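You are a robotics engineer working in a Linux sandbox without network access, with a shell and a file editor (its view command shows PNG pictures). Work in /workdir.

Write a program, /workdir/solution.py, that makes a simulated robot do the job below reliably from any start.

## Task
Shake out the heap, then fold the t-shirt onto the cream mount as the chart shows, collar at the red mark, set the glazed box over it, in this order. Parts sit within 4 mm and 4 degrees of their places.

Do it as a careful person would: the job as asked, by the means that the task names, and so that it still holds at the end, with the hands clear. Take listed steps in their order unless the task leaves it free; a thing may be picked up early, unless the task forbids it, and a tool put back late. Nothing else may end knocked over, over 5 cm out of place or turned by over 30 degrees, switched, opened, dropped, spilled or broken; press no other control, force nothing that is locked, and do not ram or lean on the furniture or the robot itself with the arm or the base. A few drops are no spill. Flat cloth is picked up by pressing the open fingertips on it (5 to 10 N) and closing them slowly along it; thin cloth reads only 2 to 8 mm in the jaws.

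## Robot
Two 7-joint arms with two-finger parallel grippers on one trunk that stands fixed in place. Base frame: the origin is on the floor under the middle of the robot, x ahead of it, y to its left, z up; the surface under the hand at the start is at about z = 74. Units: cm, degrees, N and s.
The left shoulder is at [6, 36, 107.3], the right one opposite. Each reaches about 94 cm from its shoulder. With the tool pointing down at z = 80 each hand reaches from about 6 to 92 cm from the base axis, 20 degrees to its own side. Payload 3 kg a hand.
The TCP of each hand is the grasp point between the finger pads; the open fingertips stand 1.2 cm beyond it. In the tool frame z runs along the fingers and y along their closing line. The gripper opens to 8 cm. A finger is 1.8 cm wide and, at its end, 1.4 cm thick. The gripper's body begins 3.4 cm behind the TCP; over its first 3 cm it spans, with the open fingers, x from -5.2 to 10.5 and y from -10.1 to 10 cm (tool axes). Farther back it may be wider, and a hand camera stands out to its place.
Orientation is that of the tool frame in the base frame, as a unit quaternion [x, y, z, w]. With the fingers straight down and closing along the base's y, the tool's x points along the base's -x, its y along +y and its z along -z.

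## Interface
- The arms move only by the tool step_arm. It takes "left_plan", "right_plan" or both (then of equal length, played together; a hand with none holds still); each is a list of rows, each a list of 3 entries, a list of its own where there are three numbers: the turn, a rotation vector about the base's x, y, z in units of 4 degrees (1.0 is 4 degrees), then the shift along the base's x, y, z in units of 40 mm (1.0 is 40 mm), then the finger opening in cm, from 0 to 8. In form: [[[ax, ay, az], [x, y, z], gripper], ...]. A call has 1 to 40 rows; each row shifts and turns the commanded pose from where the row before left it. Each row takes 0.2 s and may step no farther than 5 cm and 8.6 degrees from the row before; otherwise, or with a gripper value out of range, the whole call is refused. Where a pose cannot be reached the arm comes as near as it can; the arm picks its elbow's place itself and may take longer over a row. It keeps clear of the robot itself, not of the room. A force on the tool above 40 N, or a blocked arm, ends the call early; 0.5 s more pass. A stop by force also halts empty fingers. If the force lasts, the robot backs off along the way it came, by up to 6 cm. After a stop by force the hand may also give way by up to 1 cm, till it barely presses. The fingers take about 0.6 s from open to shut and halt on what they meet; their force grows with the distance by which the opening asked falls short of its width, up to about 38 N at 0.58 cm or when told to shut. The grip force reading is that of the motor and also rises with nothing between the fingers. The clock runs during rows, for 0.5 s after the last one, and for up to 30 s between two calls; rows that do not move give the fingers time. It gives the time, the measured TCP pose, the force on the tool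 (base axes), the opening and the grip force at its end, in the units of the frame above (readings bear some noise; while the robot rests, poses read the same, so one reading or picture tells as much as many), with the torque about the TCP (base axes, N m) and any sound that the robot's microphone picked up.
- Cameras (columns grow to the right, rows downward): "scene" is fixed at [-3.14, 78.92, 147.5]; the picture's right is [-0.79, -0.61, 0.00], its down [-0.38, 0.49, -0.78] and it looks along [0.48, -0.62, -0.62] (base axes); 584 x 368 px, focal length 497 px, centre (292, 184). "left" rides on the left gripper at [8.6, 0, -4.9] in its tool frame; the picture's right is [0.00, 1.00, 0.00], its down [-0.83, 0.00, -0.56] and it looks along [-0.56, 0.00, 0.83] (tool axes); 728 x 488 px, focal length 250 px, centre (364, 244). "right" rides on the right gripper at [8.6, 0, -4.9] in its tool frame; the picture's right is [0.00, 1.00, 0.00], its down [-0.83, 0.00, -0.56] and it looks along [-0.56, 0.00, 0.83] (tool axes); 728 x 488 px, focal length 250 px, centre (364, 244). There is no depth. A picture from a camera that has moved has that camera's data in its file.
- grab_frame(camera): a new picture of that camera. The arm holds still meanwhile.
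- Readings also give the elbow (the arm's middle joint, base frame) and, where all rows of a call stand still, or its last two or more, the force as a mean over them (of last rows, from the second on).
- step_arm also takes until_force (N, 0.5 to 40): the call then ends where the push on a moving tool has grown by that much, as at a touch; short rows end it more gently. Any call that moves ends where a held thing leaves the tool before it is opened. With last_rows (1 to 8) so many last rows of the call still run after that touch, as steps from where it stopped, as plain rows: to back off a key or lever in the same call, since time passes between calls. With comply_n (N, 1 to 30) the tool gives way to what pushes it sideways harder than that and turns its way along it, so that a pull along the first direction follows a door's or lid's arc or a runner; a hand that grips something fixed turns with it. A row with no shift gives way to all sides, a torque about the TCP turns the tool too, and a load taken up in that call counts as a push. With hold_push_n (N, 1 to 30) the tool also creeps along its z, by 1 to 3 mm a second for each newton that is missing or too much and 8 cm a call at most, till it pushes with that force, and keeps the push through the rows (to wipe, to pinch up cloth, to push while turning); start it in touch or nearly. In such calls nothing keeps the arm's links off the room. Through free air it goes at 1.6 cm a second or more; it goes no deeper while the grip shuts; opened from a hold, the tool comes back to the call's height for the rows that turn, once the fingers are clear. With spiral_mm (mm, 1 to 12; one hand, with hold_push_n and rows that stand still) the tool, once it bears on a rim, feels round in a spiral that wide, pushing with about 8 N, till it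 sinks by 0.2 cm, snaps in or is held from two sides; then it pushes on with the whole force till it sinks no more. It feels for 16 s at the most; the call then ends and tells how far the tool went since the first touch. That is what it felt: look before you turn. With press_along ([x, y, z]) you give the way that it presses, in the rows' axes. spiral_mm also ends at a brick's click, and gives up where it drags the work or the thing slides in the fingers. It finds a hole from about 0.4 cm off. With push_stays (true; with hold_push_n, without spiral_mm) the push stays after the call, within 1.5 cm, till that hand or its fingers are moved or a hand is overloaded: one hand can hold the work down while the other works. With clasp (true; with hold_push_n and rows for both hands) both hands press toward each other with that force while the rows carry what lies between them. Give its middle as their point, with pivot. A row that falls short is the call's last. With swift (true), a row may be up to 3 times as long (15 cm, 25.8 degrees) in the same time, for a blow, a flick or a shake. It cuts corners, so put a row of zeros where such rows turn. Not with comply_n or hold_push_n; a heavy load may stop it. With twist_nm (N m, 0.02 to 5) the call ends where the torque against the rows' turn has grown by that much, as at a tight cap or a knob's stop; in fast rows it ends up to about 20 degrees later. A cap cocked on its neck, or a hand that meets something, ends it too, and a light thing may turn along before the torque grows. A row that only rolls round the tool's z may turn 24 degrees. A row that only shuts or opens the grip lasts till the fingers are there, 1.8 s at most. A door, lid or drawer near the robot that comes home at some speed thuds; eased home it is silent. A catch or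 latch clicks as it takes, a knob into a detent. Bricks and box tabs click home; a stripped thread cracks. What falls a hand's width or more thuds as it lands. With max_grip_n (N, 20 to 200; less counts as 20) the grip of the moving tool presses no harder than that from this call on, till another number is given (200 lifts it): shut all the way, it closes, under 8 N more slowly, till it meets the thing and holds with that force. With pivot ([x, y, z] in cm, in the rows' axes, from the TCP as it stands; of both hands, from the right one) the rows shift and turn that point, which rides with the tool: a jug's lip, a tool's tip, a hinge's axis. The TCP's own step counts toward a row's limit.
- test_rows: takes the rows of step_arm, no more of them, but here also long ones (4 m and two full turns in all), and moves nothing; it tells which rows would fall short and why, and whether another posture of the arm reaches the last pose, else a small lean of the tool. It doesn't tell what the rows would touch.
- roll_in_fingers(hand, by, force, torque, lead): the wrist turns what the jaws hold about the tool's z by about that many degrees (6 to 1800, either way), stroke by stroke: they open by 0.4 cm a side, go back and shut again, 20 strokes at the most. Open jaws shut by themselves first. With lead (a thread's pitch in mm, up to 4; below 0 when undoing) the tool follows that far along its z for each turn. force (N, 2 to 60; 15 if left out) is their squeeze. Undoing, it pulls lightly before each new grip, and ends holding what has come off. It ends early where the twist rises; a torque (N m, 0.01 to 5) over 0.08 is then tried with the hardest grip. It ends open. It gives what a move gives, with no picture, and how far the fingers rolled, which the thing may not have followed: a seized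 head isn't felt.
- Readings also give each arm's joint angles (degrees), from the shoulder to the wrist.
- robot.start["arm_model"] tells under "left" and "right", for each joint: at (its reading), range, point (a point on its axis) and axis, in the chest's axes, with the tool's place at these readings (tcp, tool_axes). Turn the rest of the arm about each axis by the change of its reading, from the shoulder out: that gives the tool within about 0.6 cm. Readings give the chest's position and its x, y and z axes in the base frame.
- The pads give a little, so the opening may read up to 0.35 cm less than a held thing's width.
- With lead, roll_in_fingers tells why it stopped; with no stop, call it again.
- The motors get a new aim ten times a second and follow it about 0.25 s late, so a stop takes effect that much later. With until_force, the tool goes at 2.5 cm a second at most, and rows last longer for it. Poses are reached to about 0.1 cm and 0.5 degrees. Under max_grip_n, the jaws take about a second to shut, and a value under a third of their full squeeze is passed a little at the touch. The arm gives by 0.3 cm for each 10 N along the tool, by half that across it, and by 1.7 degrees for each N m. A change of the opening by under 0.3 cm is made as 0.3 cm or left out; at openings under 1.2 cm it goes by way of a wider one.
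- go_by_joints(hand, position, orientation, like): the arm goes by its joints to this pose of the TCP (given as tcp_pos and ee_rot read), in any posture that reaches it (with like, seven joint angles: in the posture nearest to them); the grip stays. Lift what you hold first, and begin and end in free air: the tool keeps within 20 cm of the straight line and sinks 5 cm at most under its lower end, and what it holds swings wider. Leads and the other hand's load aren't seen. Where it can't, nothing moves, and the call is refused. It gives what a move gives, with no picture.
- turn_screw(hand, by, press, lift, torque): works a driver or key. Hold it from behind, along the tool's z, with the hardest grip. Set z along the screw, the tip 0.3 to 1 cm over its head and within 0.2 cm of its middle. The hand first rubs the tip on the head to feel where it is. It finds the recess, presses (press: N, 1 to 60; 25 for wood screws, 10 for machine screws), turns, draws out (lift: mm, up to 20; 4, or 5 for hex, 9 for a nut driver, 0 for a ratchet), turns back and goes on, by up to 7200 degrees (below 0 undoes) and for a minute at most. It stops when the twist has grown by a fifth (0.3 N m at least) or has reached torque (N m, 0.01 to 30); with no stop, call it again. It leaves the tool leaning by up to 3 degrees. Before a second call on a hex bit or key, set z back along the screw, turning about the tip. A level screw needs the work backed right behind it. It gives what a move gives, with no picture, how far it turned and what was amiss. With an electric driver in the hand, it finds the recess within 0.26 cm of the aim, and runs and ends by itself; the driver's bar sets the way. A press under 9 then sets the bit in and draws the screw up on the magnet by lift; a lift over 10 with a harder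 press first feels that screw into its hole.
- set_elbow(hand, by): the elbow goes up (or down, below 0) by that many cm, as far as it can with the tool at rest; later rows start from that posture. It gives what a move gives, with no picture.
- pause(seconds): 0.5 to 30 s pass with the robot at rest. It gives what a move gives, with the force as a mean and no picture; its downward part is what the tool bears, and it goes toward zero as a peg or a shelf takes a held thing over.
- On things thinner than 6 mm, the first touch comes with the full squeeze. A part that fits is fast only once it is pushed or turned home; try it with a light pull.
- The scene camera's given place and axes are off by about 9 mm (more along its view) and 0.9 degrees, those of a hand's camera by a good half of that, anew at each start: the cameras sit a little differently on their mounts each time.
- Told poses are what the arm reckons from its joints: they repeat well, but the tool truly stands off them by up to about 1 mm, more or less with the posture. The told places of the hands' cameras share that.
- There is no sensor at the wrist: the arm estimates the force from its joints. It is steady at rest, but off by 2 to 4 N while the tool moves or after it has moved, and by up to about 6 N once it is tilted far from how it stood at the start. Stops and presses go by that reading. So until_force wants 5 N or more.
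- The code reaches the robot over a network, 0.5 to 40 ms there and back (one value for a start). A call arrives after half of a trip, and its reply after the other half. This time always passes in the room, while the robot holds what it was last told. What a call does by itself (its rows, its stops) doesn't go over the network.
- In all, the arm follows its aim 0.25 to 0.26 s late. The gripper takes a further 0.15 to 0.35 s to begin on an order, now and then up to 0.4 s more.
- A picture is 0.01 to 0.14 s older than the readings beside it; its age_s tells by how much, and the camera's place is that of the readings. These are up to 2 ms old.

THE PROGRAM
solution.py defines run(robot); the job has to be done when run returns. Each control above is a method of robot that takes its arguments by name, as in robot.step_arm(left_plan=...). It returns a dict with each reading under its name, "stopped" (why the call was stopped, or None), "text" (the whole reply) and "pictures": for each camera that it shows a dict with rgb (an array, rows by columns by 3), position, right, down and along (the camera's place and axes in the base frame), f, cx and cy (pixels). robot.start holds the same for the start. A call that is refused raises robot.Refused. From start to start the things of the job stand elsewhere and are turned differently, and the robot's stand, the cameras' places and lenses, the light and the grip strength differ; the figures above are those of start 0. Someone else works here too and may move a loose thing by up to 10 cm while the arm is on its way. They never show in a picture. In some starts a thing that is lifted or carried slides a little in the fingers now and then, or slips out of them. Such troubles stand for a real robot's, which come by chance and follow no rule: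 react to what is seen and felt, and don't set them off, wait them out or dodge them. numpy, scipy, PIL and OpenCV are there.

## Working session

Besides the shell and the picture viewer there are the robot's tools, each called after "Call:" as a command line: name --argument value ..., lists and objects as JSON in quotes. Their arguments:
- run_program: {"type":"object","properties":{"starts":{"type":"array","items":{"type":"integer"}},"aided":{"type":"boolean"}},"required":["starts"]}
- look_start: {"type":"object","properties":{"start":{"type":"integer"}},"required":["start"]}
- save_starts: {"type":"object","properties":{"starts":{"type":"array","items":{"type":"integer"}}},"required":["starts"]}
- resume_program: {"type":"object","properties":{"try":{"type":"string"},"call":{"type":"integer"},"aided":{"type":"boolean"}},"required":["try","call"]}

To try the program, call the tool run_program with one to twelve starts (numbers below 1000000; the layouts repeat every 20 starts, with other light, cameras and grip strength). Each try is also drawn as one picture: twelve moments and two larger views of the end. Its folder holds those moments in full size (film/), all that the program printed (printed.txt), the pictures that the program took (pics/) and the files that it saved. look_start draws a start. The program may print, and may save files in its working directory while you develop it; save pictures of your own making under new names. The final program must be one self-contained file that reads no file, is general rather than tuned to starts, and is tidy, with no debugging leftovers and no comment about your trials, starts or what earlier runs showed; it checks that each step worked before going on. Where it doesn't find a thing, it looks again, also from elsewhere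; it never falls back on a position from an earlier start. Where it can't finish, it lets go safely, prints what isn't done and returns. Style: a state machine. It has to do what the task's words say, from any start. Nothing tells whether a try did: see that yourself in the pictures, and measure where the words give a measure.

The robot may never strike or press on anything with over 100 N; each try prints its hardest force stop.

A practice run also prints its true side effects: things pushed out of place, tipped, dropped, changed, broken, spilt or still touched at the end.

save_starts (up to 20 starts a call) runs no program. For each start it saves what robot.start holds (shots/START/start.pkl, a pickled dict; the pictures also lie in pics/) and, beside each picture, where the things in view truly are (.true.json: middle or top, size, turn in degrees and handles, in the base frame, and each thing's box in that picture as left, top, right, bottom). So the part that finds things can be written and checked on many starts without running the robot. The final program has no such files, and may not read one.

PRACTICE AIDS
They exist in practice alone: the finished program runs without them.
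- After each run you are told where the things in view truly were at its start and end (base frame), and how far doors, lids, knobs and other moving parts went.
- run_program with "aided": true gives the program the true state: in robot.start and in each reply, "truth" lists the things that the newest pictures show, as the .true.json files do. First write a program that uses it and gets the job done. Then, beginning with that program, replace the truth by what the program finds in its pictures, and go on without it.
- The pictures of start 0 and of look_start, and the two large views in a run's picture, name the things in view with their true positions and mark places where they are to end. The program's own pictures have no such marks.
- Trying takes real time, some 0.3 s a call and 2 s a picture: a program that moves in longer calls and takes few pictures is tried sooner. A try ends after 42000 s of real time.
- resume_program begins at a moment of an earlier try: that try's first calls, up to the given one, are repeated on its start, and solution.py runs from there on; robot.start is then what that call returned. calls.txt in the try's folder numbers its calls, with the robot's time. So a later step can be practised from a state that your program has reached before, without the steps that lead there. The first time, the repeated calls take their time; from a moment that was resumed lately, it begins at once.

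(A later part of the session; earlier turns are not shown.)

```bash
cd /workdir; cat src/f_shirt.py
```

```text
    # ---- handling cloth

    def rest(self, hand):
        return {hand: pose((self.front + 22, self.middle + 44 * SIDE[hand]), TABLE + 30, 0)}

    def see_shirt(self, height=0.4):
        """The shirt's outline from above where it was left, else from other places along the table."""
        self.untwist()
        for y in (self.shirt_y, self.middle + 30, self.middle, self.mount.centre[1]):
            hand = "left" if y > self.middle + 12 else "right"
            view = self.look(hand, camera_over((self.front + 15, y), TABLE + 38), **self.rest(OTHER[hand]))
            shape = Shape(view, TABLE + height, self.far + 2)
            if shape.whole:
                self.shirt_y = y
                return shape
        raise Trouble("the shirt is not to be seen")

    def overreach(self, *poses):
        """By how much a hand in these poses would reach into the chart or the parked box."""
        x, y, z = np.vstack([where[:3] + tool(*where[3:]).apply(GRIPPER_BODY) for where in poses]).T
        limit = self.far + 0.36 * (z - TABLE)
        at_box = (z < self.box.z + 0.6) & (y < self.box.centre[1] + BOX_SIZE[0] / 2 + 2)
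        limit = np.where(at_box, np.minimum(limit, self.box.centre[0] - BOX_SIZE[1] / 2), limit)
        return np.where(y < self.mount.centre[1] - 4, x + 1.0 - limit, -100.0).max()

    def has_room(self, bites):
        return self.overreach(*(bite.pose(lift=-0.6) for bite in bites.values())) < 0.1

    def drawn_in(self, bite):
        """The bite, moved toward the robot where the hand would otherwise reach too far."""
        return replace(bite, spot=bite.spot - [max(0.0, self.overreach(bite.pose(lift=-0.6))), 0])

    def approach(self, bites):
        """Queues the way to above the bites; two hands come in from their own sides."""
        arms, hovers = self.arms, {hand: bite.pose(lift=6) for hand, bite in bites.items()}
        opening = max(bite.opening for bite in bites.values())
        if len(bites) == 1:
            (hand, hover), = hovers.items()
            return self.travel({hand: moved(hover, z=6), **self.rest(OTHER[hand])}, opening).line(hovers)
        apart = max(0.0, 13 - (hovers["left"] - hovers["right"])[1] / 2)
        arms.line({hand: within_reach(hand, moved(p, y=apart * SIDE[hand], z=2)) for hand, p in hovers.items()}, opening, 4.9, 8.5)
        return arms.line(hovers, step=4, turn=8)

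    def choose(self, options, then=None):
        """The first set of bites that the hands can reach, together with the move that is to follow."""
        options = [bites for bites in options if self.has_room(bites)]
        self.untwist()
        if any(len(bites) == 2 for bites in options):
            self.spread_elbows()
        for bites in options:
            self.approach(bites).line({hand: bite.pose(lift=-0.6) for hand, bite in bites.items()})
            if then:
                then()
            if self.arms.reachable():
                return bites
        raise Trouble("the hands can't get at the cloth")

    def pinch(self, bites, shape=None):
        """Presses the fingers on the cloth and shuts them slowly; with a shape, first checks that it still lies so."""
        arms, hands = self.arms, list(bites)
        self.pinches += 1
        self.approach(bites)
        if shape:
            arms.still(hands).play()
            if not all(shape.matches(self.view(hand), bite.spot) for hand, bite in bites.items()):
                raise Trouble("the shirt is no longer where it was seen")
        arms.line({hand: bite.pose(lift=1.5) for hand, bite in bites.items()}, step=3.5)
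        arms.line({hand: bite.pose() for hand, bite in bites.items()}).play()
        arms.still(hands, rows=3)
        for gap in np.linspace(arms.gap[hands[0]], 0, 7)[1:]:
            arms.still(hands, gap)
        try:
            arms.still(hands).send(hold_push_n=7)
        except Trouble:  # a stop by force halts the fingers
            arms.shift(hands, z=0.2).still(hands, gap=0).send()
        self.check_hold(hands)

    def check_hold(self, hands):
        if any(self.arms.read(hand, "finger_gap") < 0.08 for hand in hands):
            raise Trouble("the cloth is not between the fingers")

    def leave(self, hands, wipe=(), opening=2.6):
        """Queues rows that open the fingers a little, wipe the pinched edge flat, and take the hands up and apart."""
        arms, apart = self.arms, 9 * (len(hands) - 1)
        arms.still(hands, gap=opening).line({hand: moved(arms.pose[hand], *wipe) for hand in hands}, step=1.3).shift(hands, step=1.5, z=3)
        return arms.line({hand: within_reach(hand, moved(arms.pose[hand], y=apart * SIDE[hand], z=8)) for hand in hands}, step=4.9)

    def let_go(self, hands, wipe=(), opening=2.6):
        self.check_hold(hands)
        self.leave(hands, wipe, opening).send()

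    def let_go_aside(self):
        """Opens the left hand while its inner finger stays put, so that the folded shirt is not pushed back."""
        start = self.arms.pose["left"]
        for gap in range(1, 7):
            self.arms.row({"left": moved(start, *(gap / 2 * heading(start[3] + 90)), 0.1 * gap)}, gap)
        self.leave(["left"], opening=6).send()

    def press_slide(self, hand, start, xy, yaw):
        """Presses the open fingertips on folded cloth and slides it: a little too far and back, as its layers give."""
        arms, way = self.arms, (xy - start[:2]) / max(norm(xy - start[:2]), 0.3)
        turn = np.clip(yaw - start[3], -4, 4)
        self.untwist()
        self.travel({hand: moved(start, z=3), **self.rest(OTHER[hand])}, gap=8).line({hand: start}, step=1.2).play()
        arms.still([hand], rows=3)
        for beyond in (1.0, 0.5):
            arms.still([hand]).line({hand: pose(xy + 0.7 * beyond * way, arms.pose[hand][2], yaw + beyond * turn)}, step=0.4, turn=2)
        arms.still([hand], rows=2).send(hold_push_n=8)
        arms.shift([hand], step=2, z=4).play()

    def shake(self, hands):
        self.arms.still(hands)
        for way in (5, -10, 10, -5):
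            self.arms.row({hand: moved(self.arms.pose[hand], z=way) for hand in hands})
        self.arms.still(hands).play()
        self.check_hold(hands)

    def loose_bites(self, hand, tip, pointing):
        """Ways to pinch up a tip of the cloth, with what each costs in straying from the best one."""
        spot = tip - 3.2 * heading(pointing)
        spot[0] = max(spot[0], self.front + 2)
        for yaw in (0, 45, 90, 135):
            outward = wrap(90 - yaw * SIDE[hand], 180, pointing)
            bite = self.drawn_in(Bite(spot, outward, -yaw * SIDE[hand], opening=4.5, floor=self.floor_at(spot)))
            yield abs(outward - pointing) + 0.4 * yaw + 20 * norm(bite.spot - spot), bite

    def pair_at(self, x, z, span, yaw=0.0, lean=0.0):
        """Both hands side by side over the middle of the work place; lean takes the wrists away from the robot."""
        pitch, roll = lean * heading(yaw)
        return {hand: pose((x, self.middle + side * span / 2), z, -side * yaw, pitch, -side * roll) for hand, side in SIDE.items()}

    def farthest_pair(self, limit, *rest):
        """The pair of poses at this x, or as far out as the chart and the box allow."""
        return self.pair_at(limit - max(0.0, self.overreach(*self.pair_at(limit, *rest).values())), *rest)

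    def hang_pair(self, x, z, stretch, yaw, lean):
        """Queues the way up to where the cloth hangs between the hands; returns the distance between them."""
        arms = self.arms
        span = norm((arms.pose["left"] - arms.pose["right"])[:2]) + stretch
        arms.shift(HANDS, step=3.5, x=max(0.0, 31 - min(p[0] for p in arms.pose.values())), z=6)
        arms.line(self.pair_at(x, z, span, yaw, lean))
        return span

    # ---- spreading the shirt

    def sort_out(self):
        """Looks at the shirt and picks the move that brings it nearer to lying flat and face down."""
        self.shape = shape = self.see_shirt(1.5 if self.tail is None else 0.6)
        self.folds, self.nudges = {}, 0
        if self.tail is None:
            return self.shake_out
        if self.tail == LENGTHWISE:
            if self.lies_flat(shape):
                return self.turn_over if shape.star > 2 else self.fold_sides
            self.tips = [shape.corner(250), shape.corner(110)]
        else:
            self.hem = self.tail == CROSSWISE and shape.hem()
            if self.hem and self.hem_tries < 2 and any(map(self.has_room, self.hem_bites())):
                return self.lay_by_hem
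            tip = shape.corner(self.tail)
            other = shape.outline[norm(shape.outline - tip[0]).argmax()]
            self.tips = sorted([tip, shape.corner(angle_of(other - tip[0]), other)], key=lambda corner: corner[0][1])
        return self.spread if self.spreads < 3 and norm(self.tips[0][0] - self.tips[1][0]) > 28 else self.shake_out

    def lies_flat(self, shape):
        self.frame, short, misfit = fit_shirt(shape, {}, self.front)
        sleeves = shape.extent(self.frame, 1, 17, 34)
        return (max(misfit) < 1.5 and abs(short) < 2.0 and abs(self.frame.yaw - 180) < 12
                and min(-sleeves[0], sleeves[1]) > SHIRT_HALF_WIDTH + 1.4)

    def shake_out(self):
        """Lifts the shirt by a tip, shakes it and trails it along the table, so that its lowest corner comes out."""
        arms, shape = self.arms, self.shape
        ways = [self.tail] if self.tail else (90, 135, 180, 225, 270)
        tip, pointing = max((shape.corner(way) for way in ways), key=lambda corner: norm(corner[0] - shape.centre))
        hand = "left" if tip[1] > self.middle else "right"
        options = sorted(self.loose_bites(hand, tip, pointing), key=lambda option: option[0])
        self.pinch(self.choose({hand: bite} for _, bite in options))
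        side, x = SIDE[hand], self.front + 17
        self.spreads, self.hem_tries, self.tail = 0, 0, 90 * side
        arms.line({hand: moved(arms.pose[hand], x=0.3 * (x - arms.pose[hand][0]), z=12)}, step=4)
        arms.line({hand: pose((x, self.middle + 22 * side), TABLE + 45, -60 * side, 15)})
        self.shake([hand])
        self.shirt_y = self.middle
        arms.shift([hand], z=-4).line({hand: pose((x, self.middle - 18 * side), TABLE + 2.5, -90 * side)}, step=5.5).play()
        self.let_go([hand])
        return self.sort_out

    def spread(self):
        """Hangs the shirt from its last lowest corner and the one farthest from that; in the end these are the sleeves."""
        arms, (right, left) = self.arms, self.tips
        options = sorted(product(self.loose_bites("left", *left), self.loose_bites("right", *right)), key=lambda o: o[0][0] + o[1][0])
        self.spreads += 1

        def hang():
            return self.hang_pair(self.front + 16, TABLE + 37, 1.2, 0, 10)

        self.pinch(self.choose(({"left": a, "right": b} for (_, a), (_, b) in options), hang))
        self.hem_tries, self.tail, span = 0, CROSSWISE, hang()
        self.shake(HANDS)
        self.shirt_y = self.middle
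        arms.line(self.pair_at(self.front + 2, TABLE + 28, span, lean=25)).still(HANDS)
        arms.line(self.farthest_pair(self.front + 28.5, TABLE + 2.5, span, 0, 5), step=4.5).play()
        self.let_go(HANDS)
        return self.sort_out

    def hem_bites(self):
        """Ways to take the hem by its two corners."""
        corners, outward = self.hem
        corners = sorted(corners, key=lambda tip: -tip[1])
        for depth in (2.5, 4):
            bites = {}
            for hand, tip, other in zip(HANDS, corners, corners[::-1]):
                spot = tip - depth * heading(outward) - 1.5 * heading(angle_of(tip - other))
                spot[0] = max(spot[0], self.front + 1.3)
                bites[hand] = Bite(spot, outward, -90 * SIDE[hand], opening=depth + 1.2)
            yield bites

    def lay_by_hem(self):
        """Hangs the shirt from its hem, shakes it and lays it away from the robot."""
        arms, yaw = self.arms, 90
        self.hem_tries += 1

        def hang():
            return self.hang_pair(self.front + 13, TABLE + 39, 0.7, yaw, 15)

        def lay(span):
            end = self.farthest_pair(self.front + 32, TABLE + 2.3, span, yaw, -18)
            start = max(19.5, end["left"][0] - 31)
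            arms.line(self.pair_at(start, TABLE + 36, span, yaw, 25), step=4).still(HANDS)
            arms.line(self.pair_at(start + 8, TABLE + 25, span, yaw, 22), step=4)
            return arms.line(end, step=4)

        self.pinch(self.choose(self.hem_bites(), lambda: lay(hang())))
        self.spreads, self.tail, span = 0, LENGTHWISE, hang()
        self.shake(HANDS)
        lay(span).play()
        self.let_go(HANDS)
        return self.sort_out

    def side_bites(self, side):
        """Ways to take one side of the flat shirt: one hand at the sleeve's tip, the other at the hem's corner."""
        shape, frame = self.shape, self.frame
        outward, own = frame.yaw + 90 * side, "right" if side > 0 else "left"

        def spot(v, depth):
            return frame.world((v, shape.extent(frame, 1, v - 1, v + 1)[side > 0] - side * depth))

        tip = shape.corner(outward, frame.world((24, side * 18)), 9)[0]
        sleeve = spot(np.clip(frame.local(tip)[0], 22.5, 26), 2.8)
        for hand in (own, OTHER[own]):
            ease = easing_pitch(hand, sleeve + 1.8 * heading(outward))
            for sleeve_lean, hem_lean in product((ease, ease / 2), (17, 10)) if ease > 6 else product([ease], (10, 17, 3)):
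                yield {hand: Bite(sleeve, outward, 0, sleeve_lean, 3.6),
                       OTHER[hand]: self.drawn_in(Bite(spot(2.0, 2.3), outward, 0, hem_lean, 3.6))}

    def turn_side(self, side, aside):
        """Queues the way of the pinched side: up till the shirt hangs, and down toward the other side."""
        arms, hangs, ends, high = self.arms, {}, {}, TABLE + 24.5 - 1.5 * (self.failed["turn_over"] % 4)
        hem = self.front + 32 - max(0.0, self.overreach(pose((self.front + 30, self.middle), TABLE + 2, 0, 10)))
        for hand, start in arms.pose.items():
            v, u = self.frame.local(start) * [1, side] - [0, 1.8]
            hangs[hand] = pose((hem - v, self.middle - side * aside), high + u, 0, np.interp(hem - v, [30, 36, 45], [12, 0, 8]))
            end = np.array([hem - v, self.middle + side * (22 - aside + u)])
            ends[hand] = pose(end, TABLE + 2.1, 0, max(min(start[4], 10), easing_pitch(hand, end + (0, 2.5 * side))))
        return arms.shift(HANDS, step=3.5, z=5).line(hangs, step=5.5).still(HANDS).line(ends, step=4)

    def turn_over(self):
        """The shirt lies face up: lifts it by its left side and lays it down toward the right."""
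        wipe = (0, -2.5)
        self.pinch(self.choose(self.side_bites(-1), lambda: self.turn_side(-1, 18) and self.leave(HANDS, wipe)), self.shape)
        self.turn_side(-1, 18).play()
        self.let_go(HANDS, wipe)
        return self.sort_out

    # ---- folding

    def fold_over(self, crease, inward, landing, lean=0.0):
        """Queues arcs that carry the pinched cloth over a crease to its mirror image, ending at the landing height."""
        starts = self.arms.pose
        radii = {hand: (crease - start[:2]) @ heading(inward) for hand, start in starts.items()}
        rows = max(8, math.ceil(1.1 * max(radii.values())))
        for share in np.arange(1, rows + 1) / rows:
            cos, sin = heading(180 * share)
            self.arms.row({hand: starts[hand] + [*(radius * max(2 * share, 1 - cos) * heading(inward)),
                                                 0.8 * radius * sin + (landing - starts[hand][2]) * min(1, 3 * share),
                                                 0, 0, SIDE[hand] * lean * max(0.0, 2 * share - 1)]
                           for hand, radius in radii.items()})
        return self.arms

    def fold_sides(self):
        """Folds one side in with its sleeve, the better spread one first."""
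        self.shape = shape = self.see_shirt()
        self.frame, self.short, misfit = frame, _, _ = fit_shirt(shape, self.folds, self.front)
        reach = dict(zip((-1, 1), np.abs(shape.extent(frame, 1, 0, SHIRT_LENGTH))))
        if max(misfit) > 2.2 or abs(self.short) > 3 + 2 * self.nudges or any(reach[side] > half + 2.2 for side, half in self.folds.items()):
            return self.sort_out
        if len(self.folds) == 2:
            return self.slide_strip if self.overhang() > 0.3 and self.nudges < 3 else self.fold_top
        side = -next(iter(self.folds)) if self.folds else max(reach, key=reach.get)
        outward, half = heading(frame.yaw + 90 * side), FOLDED_SIZE[1] / 2 - 0.4
        slack = 0.2 * np.clip(SLEEVE_REACH - reach[side], 0, 3)  # a tucked sleeve gives way before the body follows
        if self.folds:  # takes the shirt back to the middle of the work place
            pull = np.clip((self.middle - frame.world((17, 0))[1]) * outward[1] - 1, 0, 6)
        else:  # draws a tucked sleeve out from under the other side
            pull = 6.0 * (reach[-side] < 17)

        def fold():
            self.arms.shift(HANDS, step=1.5, x=pull * outward[0], y=pull * outward[1], z=0.1 * pull)
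            crease = frame.world((0, side * (half - slack + SHUT_DRAG + 0.93 * pull)))
            return self.fold_over(crease, angle_of(-outward), TABLE + 2.1 + 0.3 * len(self.folds))

        self.pinch(self.choose(self.side_bites(side), lambda: fold() and self.leave(HANDS, -3 * outward)), shape)
        self.folds[side] = half
        fold().play()
        self.let_go(HANDS, -3 * outward)
        return self.fold_sides

    def top_bites(self, lean):
        """A bite at each upper corner of the strip, where all its layers end together."""
        shape, frame, depth = self.shape, self.frame, 4.0
        low, high = shape.extent(frame, 1, 27 - self.short, 30 - self.short)
        for hand in HANDS:
            across = (low + high) / 2 - SIDE[hand] * max(6.1, (high - low) / 2 - 1)
            v = shape.extent(frame, 0, across - 0.4, across + 0.4)[1] - depth
            yield hand, Bite(frame.world((v, across)), frame.yaw, -90 * SIDE[hand], -lean, depth + 1.2, layers=4, tilt=5)

    def overhang(self):
        """By how much the outer fingers would stand beyond the table's edge, where they can't lift the cloth."""
        return self.front + 0.9 - min(bite.spot[0] - bite.opening for _, bite in self.top_bites(0))

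    def slide_strip(self):
        """Slides the strip away from the table's edge."""
        spot, yaw = self.frame.world((14, 0)), self.frame.yaw - 180
        self.nudges += 1
        self.press_slide("left" if spot[1] > self.middle else "right", pose(spot, TABLE + 2.1, yaw),
                         spot + (self.overhang() + 0.1) * heading(yaw), yaw)
        return self.fold_sides

    def fold_top(self):
        """Turns the upper half over onto the lower one. To stay clear of the chart, the strip is first drawn
        back, the hands lean as they land, and they wipe only as far as there is room."""
        arms, frame, landing, lean = self.arms, self.frame, TABLE + 3.3, 18
        inward = -heading(frame.yaw)
        crease = frame.world((SHIRT_LENGTH - self.short - FOLDED_SIZE[0] + 2.1, 0))
        starts = {hand: bite.pose() for hand, bite in self.top_bites(2)}
        beyond = self.overreach(*(p + [*(2 * ((crease - p[:2]) @ inward) * inward), landing + 1 - p[2], 0, 0, lean * SIDE[hand]]
                                  for hand, p in starts.items()))
        room = min(p[0] for p in starts.values()) - NEAREST_X - self.failed["fold_top"] % 4
        length = np.clip(room - beyond, 0, 5.5)
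        wipe, back = (*(length * inward), 1.0), -inward * max(1.5, beyond + length)

        def fold():
            arms.shift(HANDS, step=1.3, x=back[0], y=back[1], z=0.4)
            return self.fold_over(crease + back, frame.yaw + 180 - CARRY_SHEAR, landing, lean)

        options = (dict(self.top_bites(apart)) for apart in (2, 5, 8, 12))
        self.pinch(self.choose(options, lambda: fold() and self.leave(HANDS, wipe)), self.shape)
        fold().play()
        self.let_go(HANDS, wipe, opening=2)
        self.strokes = 0
        return self.smooth_collar

    def smooth_collar(self):
        """Strokes the collar down, as the pinch may have left it curled back, till it measures flat."""
        packet, _ = fit_packet(self.see_shirt(1.5), 0)
        hand = "left" if packet.centre[1] > self.middle + 6 else "right"
        if self.strokes:
            views = [self.look(hand, camera_over(packet.centre - (back, 0), TABLE + 26), **self.rest(OTHER[hand])) for back in (9, 1)]
            most, highest = np.percentile(collar_heights(views, packet), [75, 90])
            if highest < 3.8 or self.strokes >= 3:
                return self.carry_shirt if most < 3.6 else self.sort_out
        start, end = (pose(packet.world((packet.size[0] / 2 + v, 0)), TABLE + height - 0.2 * self.strokes, packet.yaw, -13)
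                      for v, height in ((-9, 4.1), (3, 3.6)))
        self.strokes += 1
        self.travel({hand: moved(start, z=3), **self.rest(OTHER[hand])}, gap=7).line({hand: start}, step=1.5)
        self.arms.line({hand: moved(end, x=-max(0.0, self.overreach(end)))}, step=1.5).shift([hand], step=2, z=4).play()
        return self.smooth_collar

    def see_mount(self):
        last = self.mount
        self.mount, view = self.find("left", lambda view: find_mount(view, last), last.centre, 31, "mount", **self.rest("right"))
        return view

    def floor_at(self, spot):
        return MOUNT_TOP if (np.abs(self.mount.local(spot)) < np.array(MOUNT_SIZE) / 2 + 4).all() else TABLE

    def carry_shirt(self):
        """Draws the folded shirt by its side along the table and up onto the mount; lifted, it would fall open."""
        arms, shape = self.arms, self.see_shirt(1.5)
        packet, neat = fit_packet(shape, 0)
        if not neat:
            return self.sort_out
        self.see_mount()
        along = -0.4 - self.failed["carry_shirt"] % 4
        held = np.array([along, shape.extent(packet, 1, along - 1, along + 1)[1] - 4])
        spot, goal = packet.world(held), self.mount.world(held + [0.9, 0.8])
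        bite = Bite(spot, packet.yaw + 90, 0, opening=5, layers=7, tilt=11, floor=self.floor_at(spot))
        self.pinch(self.choose([{"left": bite}]), shape)
        arms.shift(["left"], step=0.3, z=0.5).play()
        if arms.read("left", "finger_gap") < 0.55:
            self.let_go_aside()
            raise Trouble("not all layers of the folded shirt are between the fingers")
        for before, height, step in ((40, 3.6, 2.0), (24, 4.4, 2.5), (12, 5.1, 1.5), (-0.3, 4.7, 1.5), (0, 3.8, 0.7)):
            if before <= 0 or goal[1] - before > spot[1] + 6:
                arms.line({"left": pose(goal - (0, before), TABLE + height, self.mount.yaw)}, step=step)
        self.shirt_y, self.nudges = (spot[1] + goal[1]) / 2, 0
        arms.play()
        self.shirt_y = self.mount.centre[1]
        self.check_hold(["left"])
        self.let_go_aside()
        return self.centre_shirt

    def centre_shirt(self):
        """Checks the folded shirt on the mount, and slides it till it lies square in the middle."""
        shape = Shape(self.see_mount(), MOUNT_TOP + 1.5, self.mount.centre[0] + 15)
        if not shape.whole or shape.centre[1] < self.mount.centre[1] - 6:
            return self.carry_shirt
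        packet, neat = fit_packet(shape, self.mount.yaw)
        # the folded end holds more of the cloth than the collar's, and the upper half more than the lower
        goal = self.mount.world([0.6, -0.25 * packet.local(shape.star_centre)[1]] - packet.local(shape.centre))
        off, askew = norm(packet.centre - goal), abs(packet.yaw - self.mount.yaw)
        if neat and off < 0.25 + 0.08 * self.nudges and askew < 2.5 + 0.4 * self.nudges:
            return self.fetch_box
        if self.nudges >= (8 if neat else 2) or askew > 20:
            return self.sort_out
        self.nudges += 1
        start = pose(packet.world((-2.5, 0)), MOUNT_TOP + 2.4, packet.yaw)
        self.press_slide("left", start, goal - 2.5 * self.mount.axes[0], self.mount.yaw)
        return self.centre_shirt
```

```bash
cd /workdir; cat src/a_base.py src/b_see.py
```

```text
"""Shake out a t-shirt, fold it onto the mount of a box frame and set the glazed box over it.

Units are cm, degrees, N and s, in the base frame. The shirt is spread face down on the table, with
its collar toward the robot. Its sides are folded in, and its upper half is turned over onto the
lower one, which leaves it face up as the chart shows. Then it is drawn onto the mount.
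"""
import math
from collections import Counter
from contextlib import suppress
from dataclasses import dataclass, replace
from itertools import permutations, product

import cv2
import numpy as np
from scipy.ndimage import binary_dilation, binary_fill_holes, distance_transform_edt, gaussian_filter, map_coordinates
from scipy.optimize import least_squares
from scipy.spatial.transform import Rotation as Rot
from scipy.stats import theilslopes

HANDS = ("left", "right")
SIDE = {"left": 1, "right": -1}
OTHER = {"left": "right", "right": "left"}
SHOULDER = {hand: np.array([6.0, 36.0 * side, 107.3]) for hand, side in SIDE.items()}
UP = np.array([0.0, 0.0, 1.0])

TABLE = 74.0
BACK_TOP = TABLE + 0.9
MOUNT_TOP = TABLE + 1.5
MOUNT_SIZE = (22.0, 19.0)
BOX_SIZE = (24.8, 21.8)
BOX_HEIGHT = 7.0
BOX_WALL = 1.2


class Trouble(Exception):
    """A step did not work."""


# ---------------------------------------------------------------- geometry

def about(axis, angle):
    return Rot.from_rotvec(np.asarray(axis, float) / np.linalg.norm(axis) * angle, degrees=True)


def tool(yaw=0.0, pitch=0.0, roll=0.0):
    """Fingers down, camera toward the robot. Pitch swings the tips to -x, roll to +y; then yaw."""
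    return Rot.from_euler("ZXY", [yaw, roll, pitch], degrees=True) * Rot.from_quat([0, 1, 0, 0])


def heading(angle):
    return np.array([math.cos(math.radians(angle)), math.sin(math.radians(angle))])


def angle_of(v):
    return math.degrees(math.atan2(v[1], v[0]))


def wrap(angle, period=360.0, near=0.0):
    return (angle - near + period / 2) % period - period / 2 + near


def norm(v):
    return np.linalg.norm(v, axis=-1)


def at(xy, z):
    xy = np.asarray(xy, float)[..., :2]
    return np.concatenate([xy, np.full(xy.shape[:-1] + (1,), z)], axis=-1)


@dataclass
class Rect:
    """A level rectangle whose first side runs along yaw."""
    centre: np.ndarray
    yaw: float
    size: tuple
    z: float

    @property
    def axes(self):
        return np.array([heading(self.yaw), heading(self.yaw + 90)])

    def world(self, local):
        return self.centre + np.asarray(local, float) @ self.axes

    def local(self, points):
        return (np.asarray(points, float)[..., :2] - self.centre) @ self.axes.T

    def border(self, count):
        """Points along the four sides and their outward normals, in the rectangle's own axes."""
        half, along = np.array(self.size) / 2, np.linspace(-0.88, 0.88, count)[:, None]
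        normals = np.array([[1.0, 0], [0, 1], [-1, 0], [0, -1]])
        return np.vstack([(n + along * n[::-1]) * half for n in normals]), np.repeat(normals, count, axis=0)


# ---------------------------------------------------------------- pictures

RED, GREEN, BLUE = range(3)
WOOD_TINT = np.array([1.25, 1.05, 0.76])


class View:
    """A hand camera's picture. Fix is the camera's offset and turn from where it is told to be; gains undo its colour cast."""

    def __init__(self, picture, fix, gains=1.0):
        self.picture = picture
        self.rgb = (cv2.GaussianBlur(picture["rgb"].astype(np.float32), (0, 0), 0.8) + 4.0) * np.float32(gains)
        self.f, self.middle = picture["f"], np.array([picture["cx"], picture["cy"]]) - 0.5
        self.correct(fix)

    def correct(self, fix):
        told = np.array([self.picture[k] for k in ("right", "down", "along")]).T
        self.position = self.picture["position"] + told @ fix[:3]
        self.axes = told @ Rot.from_rotvec(fix[3:], degrees=True).as_matrix()

    def project(self, points):
        local = (points - self.position) @ self.axes
        return self.f * local[..., :2] / np.maximum(local[..., 2:], 1e-3) + self.middle

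    def ground(self, pixels, z):
        rays = at((pixels - self.middle) / self.f, 1.0) @ self.axes.T
        return (self.position + rays * ((z - self.position[2]) / rays[..., 2])[..., None])[..., :2]

    def sample(self, points):
        """Colours seen at a 2-d array of points, and whether each is in the picture."""
        pixels = self.project(points).astype(np.float32)
        inside = ((pixels > 1) & (pixels < np.array(self.rgb.shape[1::-1]) - 2)).all(axis=-1)
        return cv2.remap(self.rgb, pixels, None, cv2.INTER_LINEAR, borderMode=cv2.BORDER_REPLICATE), inside


class Grid:
    """A map of the table seen from above: rows run along x, columns along y."""

    def __init__(self, cell):
        self.cell, self.origin = cell, np.array([5.0, -45.0])
        self.points = self.world(np.moveaxis(np.indices((int(95 / cell), int(155 / cell))), 0, -1))

    def world(self, cells):
        return self.origin + self.cell * np.asarray(cells, float)

    def outline(self, mask):
        contour = max(cv2.findContours(mask.astype(np.uint8), cv2.RETR_EXTERNAL, cv2.CHAIN_APPROX_NONE)[0], key=len)
        return self.world(contour[:, 0, ::-1])


COARSE, FINE = Grid(0.5), Grid(0.2)


def search_rect(view, size, z, channel, bands):
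    """The level rectangle at which one colour best matches bands of (from, to, weight), measured outward from its edge."""
    colours, inside = view.sample(at(COARSE.points, z))
    shade = np.log(colours[..., channel])
    shade = np.where(inside, shade, np.median(shade[inside])).astype(np.float32)
    reach = int((norm(np.array(size)) / 2 + 4) / COARSE.cell)
    offsets = (np.moveaxis(np.indices((2 * reach + 1,) * 2), 0, -1) - reach) * COARSE.cell
    best_score, best = -np.inf, None
    for yaw in range(-90, 90, 4):
        rect = Rect(np.zeros(2), yaw, size, z)
        outward = np.abs(rect.local(offsets)) - np.array(size) / 2
        halves = []
        for axis in (0, 1):
            masks = [(outward[..., axis] >= a) & (outward[..., axis] < b) & (outward[..., 1 - axis] < 0) for a, b, _ in bands]
            kernel = sum(weight * mask / mask.sum() for mask, (_, _, weight) in zip(masks, bands))
            halves.append(cv2.filter2D(shade, -1, kernel.astype(np.float32)))
        score = np.minimum(*halves) + 0.3 * np.maximum(*halves)
        cell = np.unravel_index(score.argmax(), score.shape)
        if score[cell] > best_score:
            best_score, best = score[cell], replace(rect, centre=COARSE.world(cell))
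    return best


def edge_points(view, rect, reach, count=24):
    """Where bright turns dark across the rectangle's border: pixels, with the outward normal of their side."""
    spots, normals = rect.border(count)
    steps = np.arange(-reach - 0.25, reach + 0.25, 0.03)
    colours, inside = view.sample(at(rect.world(spots[:, None] + steps[:, None] * normals[:, None]), rect.z))
    blue = colours[..., BLUE]
    fall = blue[:, :-12] - blue[:, 12:]
    peak, rows = fall.argmax(axis=1), np.arange(len(spots))
    near = np.abs(np.arange(fall.shape[1]) - peak[:, None]) < 12
    weights = np.maximum(fall - 0.6 * fall[rows, peak][:, None], 1e-6) * near
    offsets = (weights * steps[6:-6]).sum(axis=1) / weights.sum(axis=1)
    good = inside.all(axis=1) & (fall[rows, peak] > 0.1 * blue[rows, peak])
    return view.project(at(rect.world(spots + offsets[:, None] * normals), rect.z))[good], normals[good]


def edge_errors(view, rect, pixels, normals):
    local = rect.local(view.ground(pixels, rect.z))
    return (local * normals).sum(axis=1) - np.abs(normals) @ np.array(rect.size) / 2


def fit_rect(view, rect, sides=3):
    """The rectangle moved onto its edges in the picture; None where fewer of its sides show."""
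    for reach in (1.2, 0.6, 0.4):
        pixels, normals = edge_points(view, rect, reach)
        if len(pixels) < 14:
            return None

        def errors(p):
            return np.append(edge_errors(view, replace(rect, centre=p[:2], yaw=p[2]), pixels, normals) - p[3], p[3])

        fit = least_squares(errors, [*rect.centre, rect.yaw, 0.0], loss="cauchy", f_scale=0.12)
        rect = replace(rect, centre=fit.x[:2], yaw=fit.x[2])
    close = normals[np.abs(fit.fun[:-1]) < 0.2]
    shown = np.array([(close @ n > 0.5).sum() >= 8 for n in ([1, 0], [0, 1], [-1, 0], [0, -1])])
    return rect if shown.sum() >= sides and shown[::2].any() and shown[1::2].any() and abs(fit.x[3]) < 0.7 else None


def find_mount(view, last=None):
    """The mount, at or near its last place: it has a dark frame, and is paler than the table where the shirt leaves it bare."""
    rect = (last and fit_rect(view, last, sides=4)
            or fit_rect(view, search_rect(view, MOUNT_SIZE, MOUNT_TOP, GREEN, [(-2, 0, 0.5), (0, 1.5, -1), (2.2, 3.5, 0.5)])))
    if not rect or last and norm(rect.centre - last.centre) > 14:
        return None
    spots, normals = rect.border(24)
    colours, inside = view.sample(at(rect.world([spots - 0.5 * normals, spots + 3 * normals]), rect.z))
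    pale = inside.all(axis=0) & (colours[0, :, BLUE] > 1.25 * colours[1, :, BLUE])
    return replace(rect, yaw=wrap(rect.yaw, 180)) if pale.mean() > 0.3 else None


def find_box(view, foot=TABLE):
    return fit_rect(view, search_rect(view, BOX_SIZE, foot + BOX_HEIGHT, BLUE, [(-2.6, -1.6, -0.5), (-1.2, 0, 1), (0.4, 1.5, -0.5)]))


def fit_camera(views, rect, finder, along):
    """The camera's fix, and the rectangle, that make several views of it agree; None if they don't.

    The search begins with the camera shifted along its view by the given distance.
    """
    p = np.array([0, 0, along, 0, 0, 0, *rect.centre, rect.yaw, 0.0])
    for view in views:
        view.correct(p[:6])

    def errors(p, scale):
        fitted, parts = replace(rect, centre=p[6:8], yaw=p[8]), []
        for view in views:
            view.correct(p[:6])
        for view, edge in edges:
            parts.append(edge_errors(view, fitted, *edge) - p[9] * (view.position[2] - rect.z) / 30)
        parts = np.concatenate(parts)
        return np.concatenate([np.sign(parts) * scale * np.sqrt(np.log1p((parts / scale) ** 2)), 0.1 * p[:6], p[9:]])

    for scales in ((1.0, 0.2), (0.2, 0.05)):
        found = [(view, fit_rect(view, rect, sides=4) or finder(view)) for view in views]
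        edges = [(view, edge_points(view, replace(r, yaw=wrap(r.yaw, 180, rect.yaw)), 0.4)) for view, r in found if r]
        if len(edges) < 3:
            return None
        for scale in scales:
            p = least_squares(errors, p, args=(scale,)).x
        misfit, rect = np.median(np.abs(errors(p, 1.0))), replace(rect, centre=p[6:8], yaw=p[8])
    return (p[:6], rect) if misfit < 0.06 and np.abs(p[:6]).max() < 3.2 else None


def rim_heights(views, box):
    """The heights of the rim's four corners, from views taken from different places."""
    edges = [edge_points(view, box, 0.9) for view in views]

    def errors(p):
        rect, parts = replace(box, centre=p[:2], yaw=p[2]), []
        for view, (pixels, normals) in zip(views, edges):
            z = p[3] + rect.local(view.ground(pixels, p[3])) @ p[4:6]
            parts.append(edge_errors(view, replace(rect, z=z), pixels, normals) - p[6])
        return np.concatenate(parts)

    p = least_squares(errors, [*box.centre, box.yaw, box.z, 0, 0, 0], loss="cauchy", f_scale=0.08).x
    corners = np.array([[1, 1], [1, -1], [-1, 1], [-1, -1]]) * np.array(box.size) / 2
    return replace(box, centre=p[:2], yaw=p[2]), p[3] + corners @ p[4:6]


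def colour_gains(views, rect):
    """The gains that give the table round this rectangle the tint of wood."""
    outward = (np.abs(rect.local(COARSE.points)) - np.array(rect.size) / 2).max(axis=-1)
    ring = (outward > 4) & (outward < 9)
    colours = np.vstack([colours[inside & ring] for colours, inside in (view.sample(at(COARSE.points, TABLE)) for view in views)])
    tints = colours / np.cbrt(colours.prod(axis=1, keepdims=True))
    tint = np.median(tints, axis=0)
    for _ in range(5):
        tint = np.median(tints[np.argsort(norm(tints - tint))[:len(tints) // 3]], axis=0)
    return WOOD_TINT / tint


def wood_mask(view):
    """The bare table top on the coarse grid; cloth lying on it counts too."""
    colours, inside = view.sample(at(COARSE.points, TABLE))
    warm = colours[..., RED] / colours[..., BLUE] > 0.86 * WOOD_TINT[RED] / WOOD_TINT[BLUE]
    mask = (inside & warm & (colours[..., GREEN] > 30)).astype(np.uint8)
    return cv2.morphologyEx(mask, cv2.MORPH_OPEN, np.ones((3, 3), np.uint8)) > 0


def largest(mask):
    count, labels, stats, _ = cv2.connectedComponentsWithStats(mask.astype(np.uint8), connectivity=4)
    return labels == 1 + stats[1:, cv2.CC_STAT_AREA].argmax() if count > 1 else mask


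def table_edges(views):
    """The x of the table's front edge, the y of its right end and the x of its back edge."""
    top = largest(sum(wood_mask(view).astype(int) for view in views) >= 2)
    xs, ys = COARSE.points[:, 0, 0], COARSE.points[0, :, 1]
    front = np.median(xs[top.argmax(axis=0)][top.sum(axis=0) > 20])
    right = np.median(ys[top.argmax(axis=1)][top.sum(axis=1) > 20])
    corner = (ys > right + 2) & (ys < right + 26)
    return front, right, np.percentile(xs[::-1][top[::-1].argmax(axis=0)][corner], 85)


def free_depth(view, front, y_low, y_high):
    """The x at which the first thing stands behind the free strip of table between two y."""
    xs, ys = COARSE.points[:, 0, 0], COARSE.points[0, :, 1]
    taken = ~wood_mask(view)[:, (ys > y_low) & (ys < y_high)]
    taken[xs < front + 28] = False
    return np.percentile(xs[taken.argmax(axis=0)], 20) - COARSE.cell / 2
```

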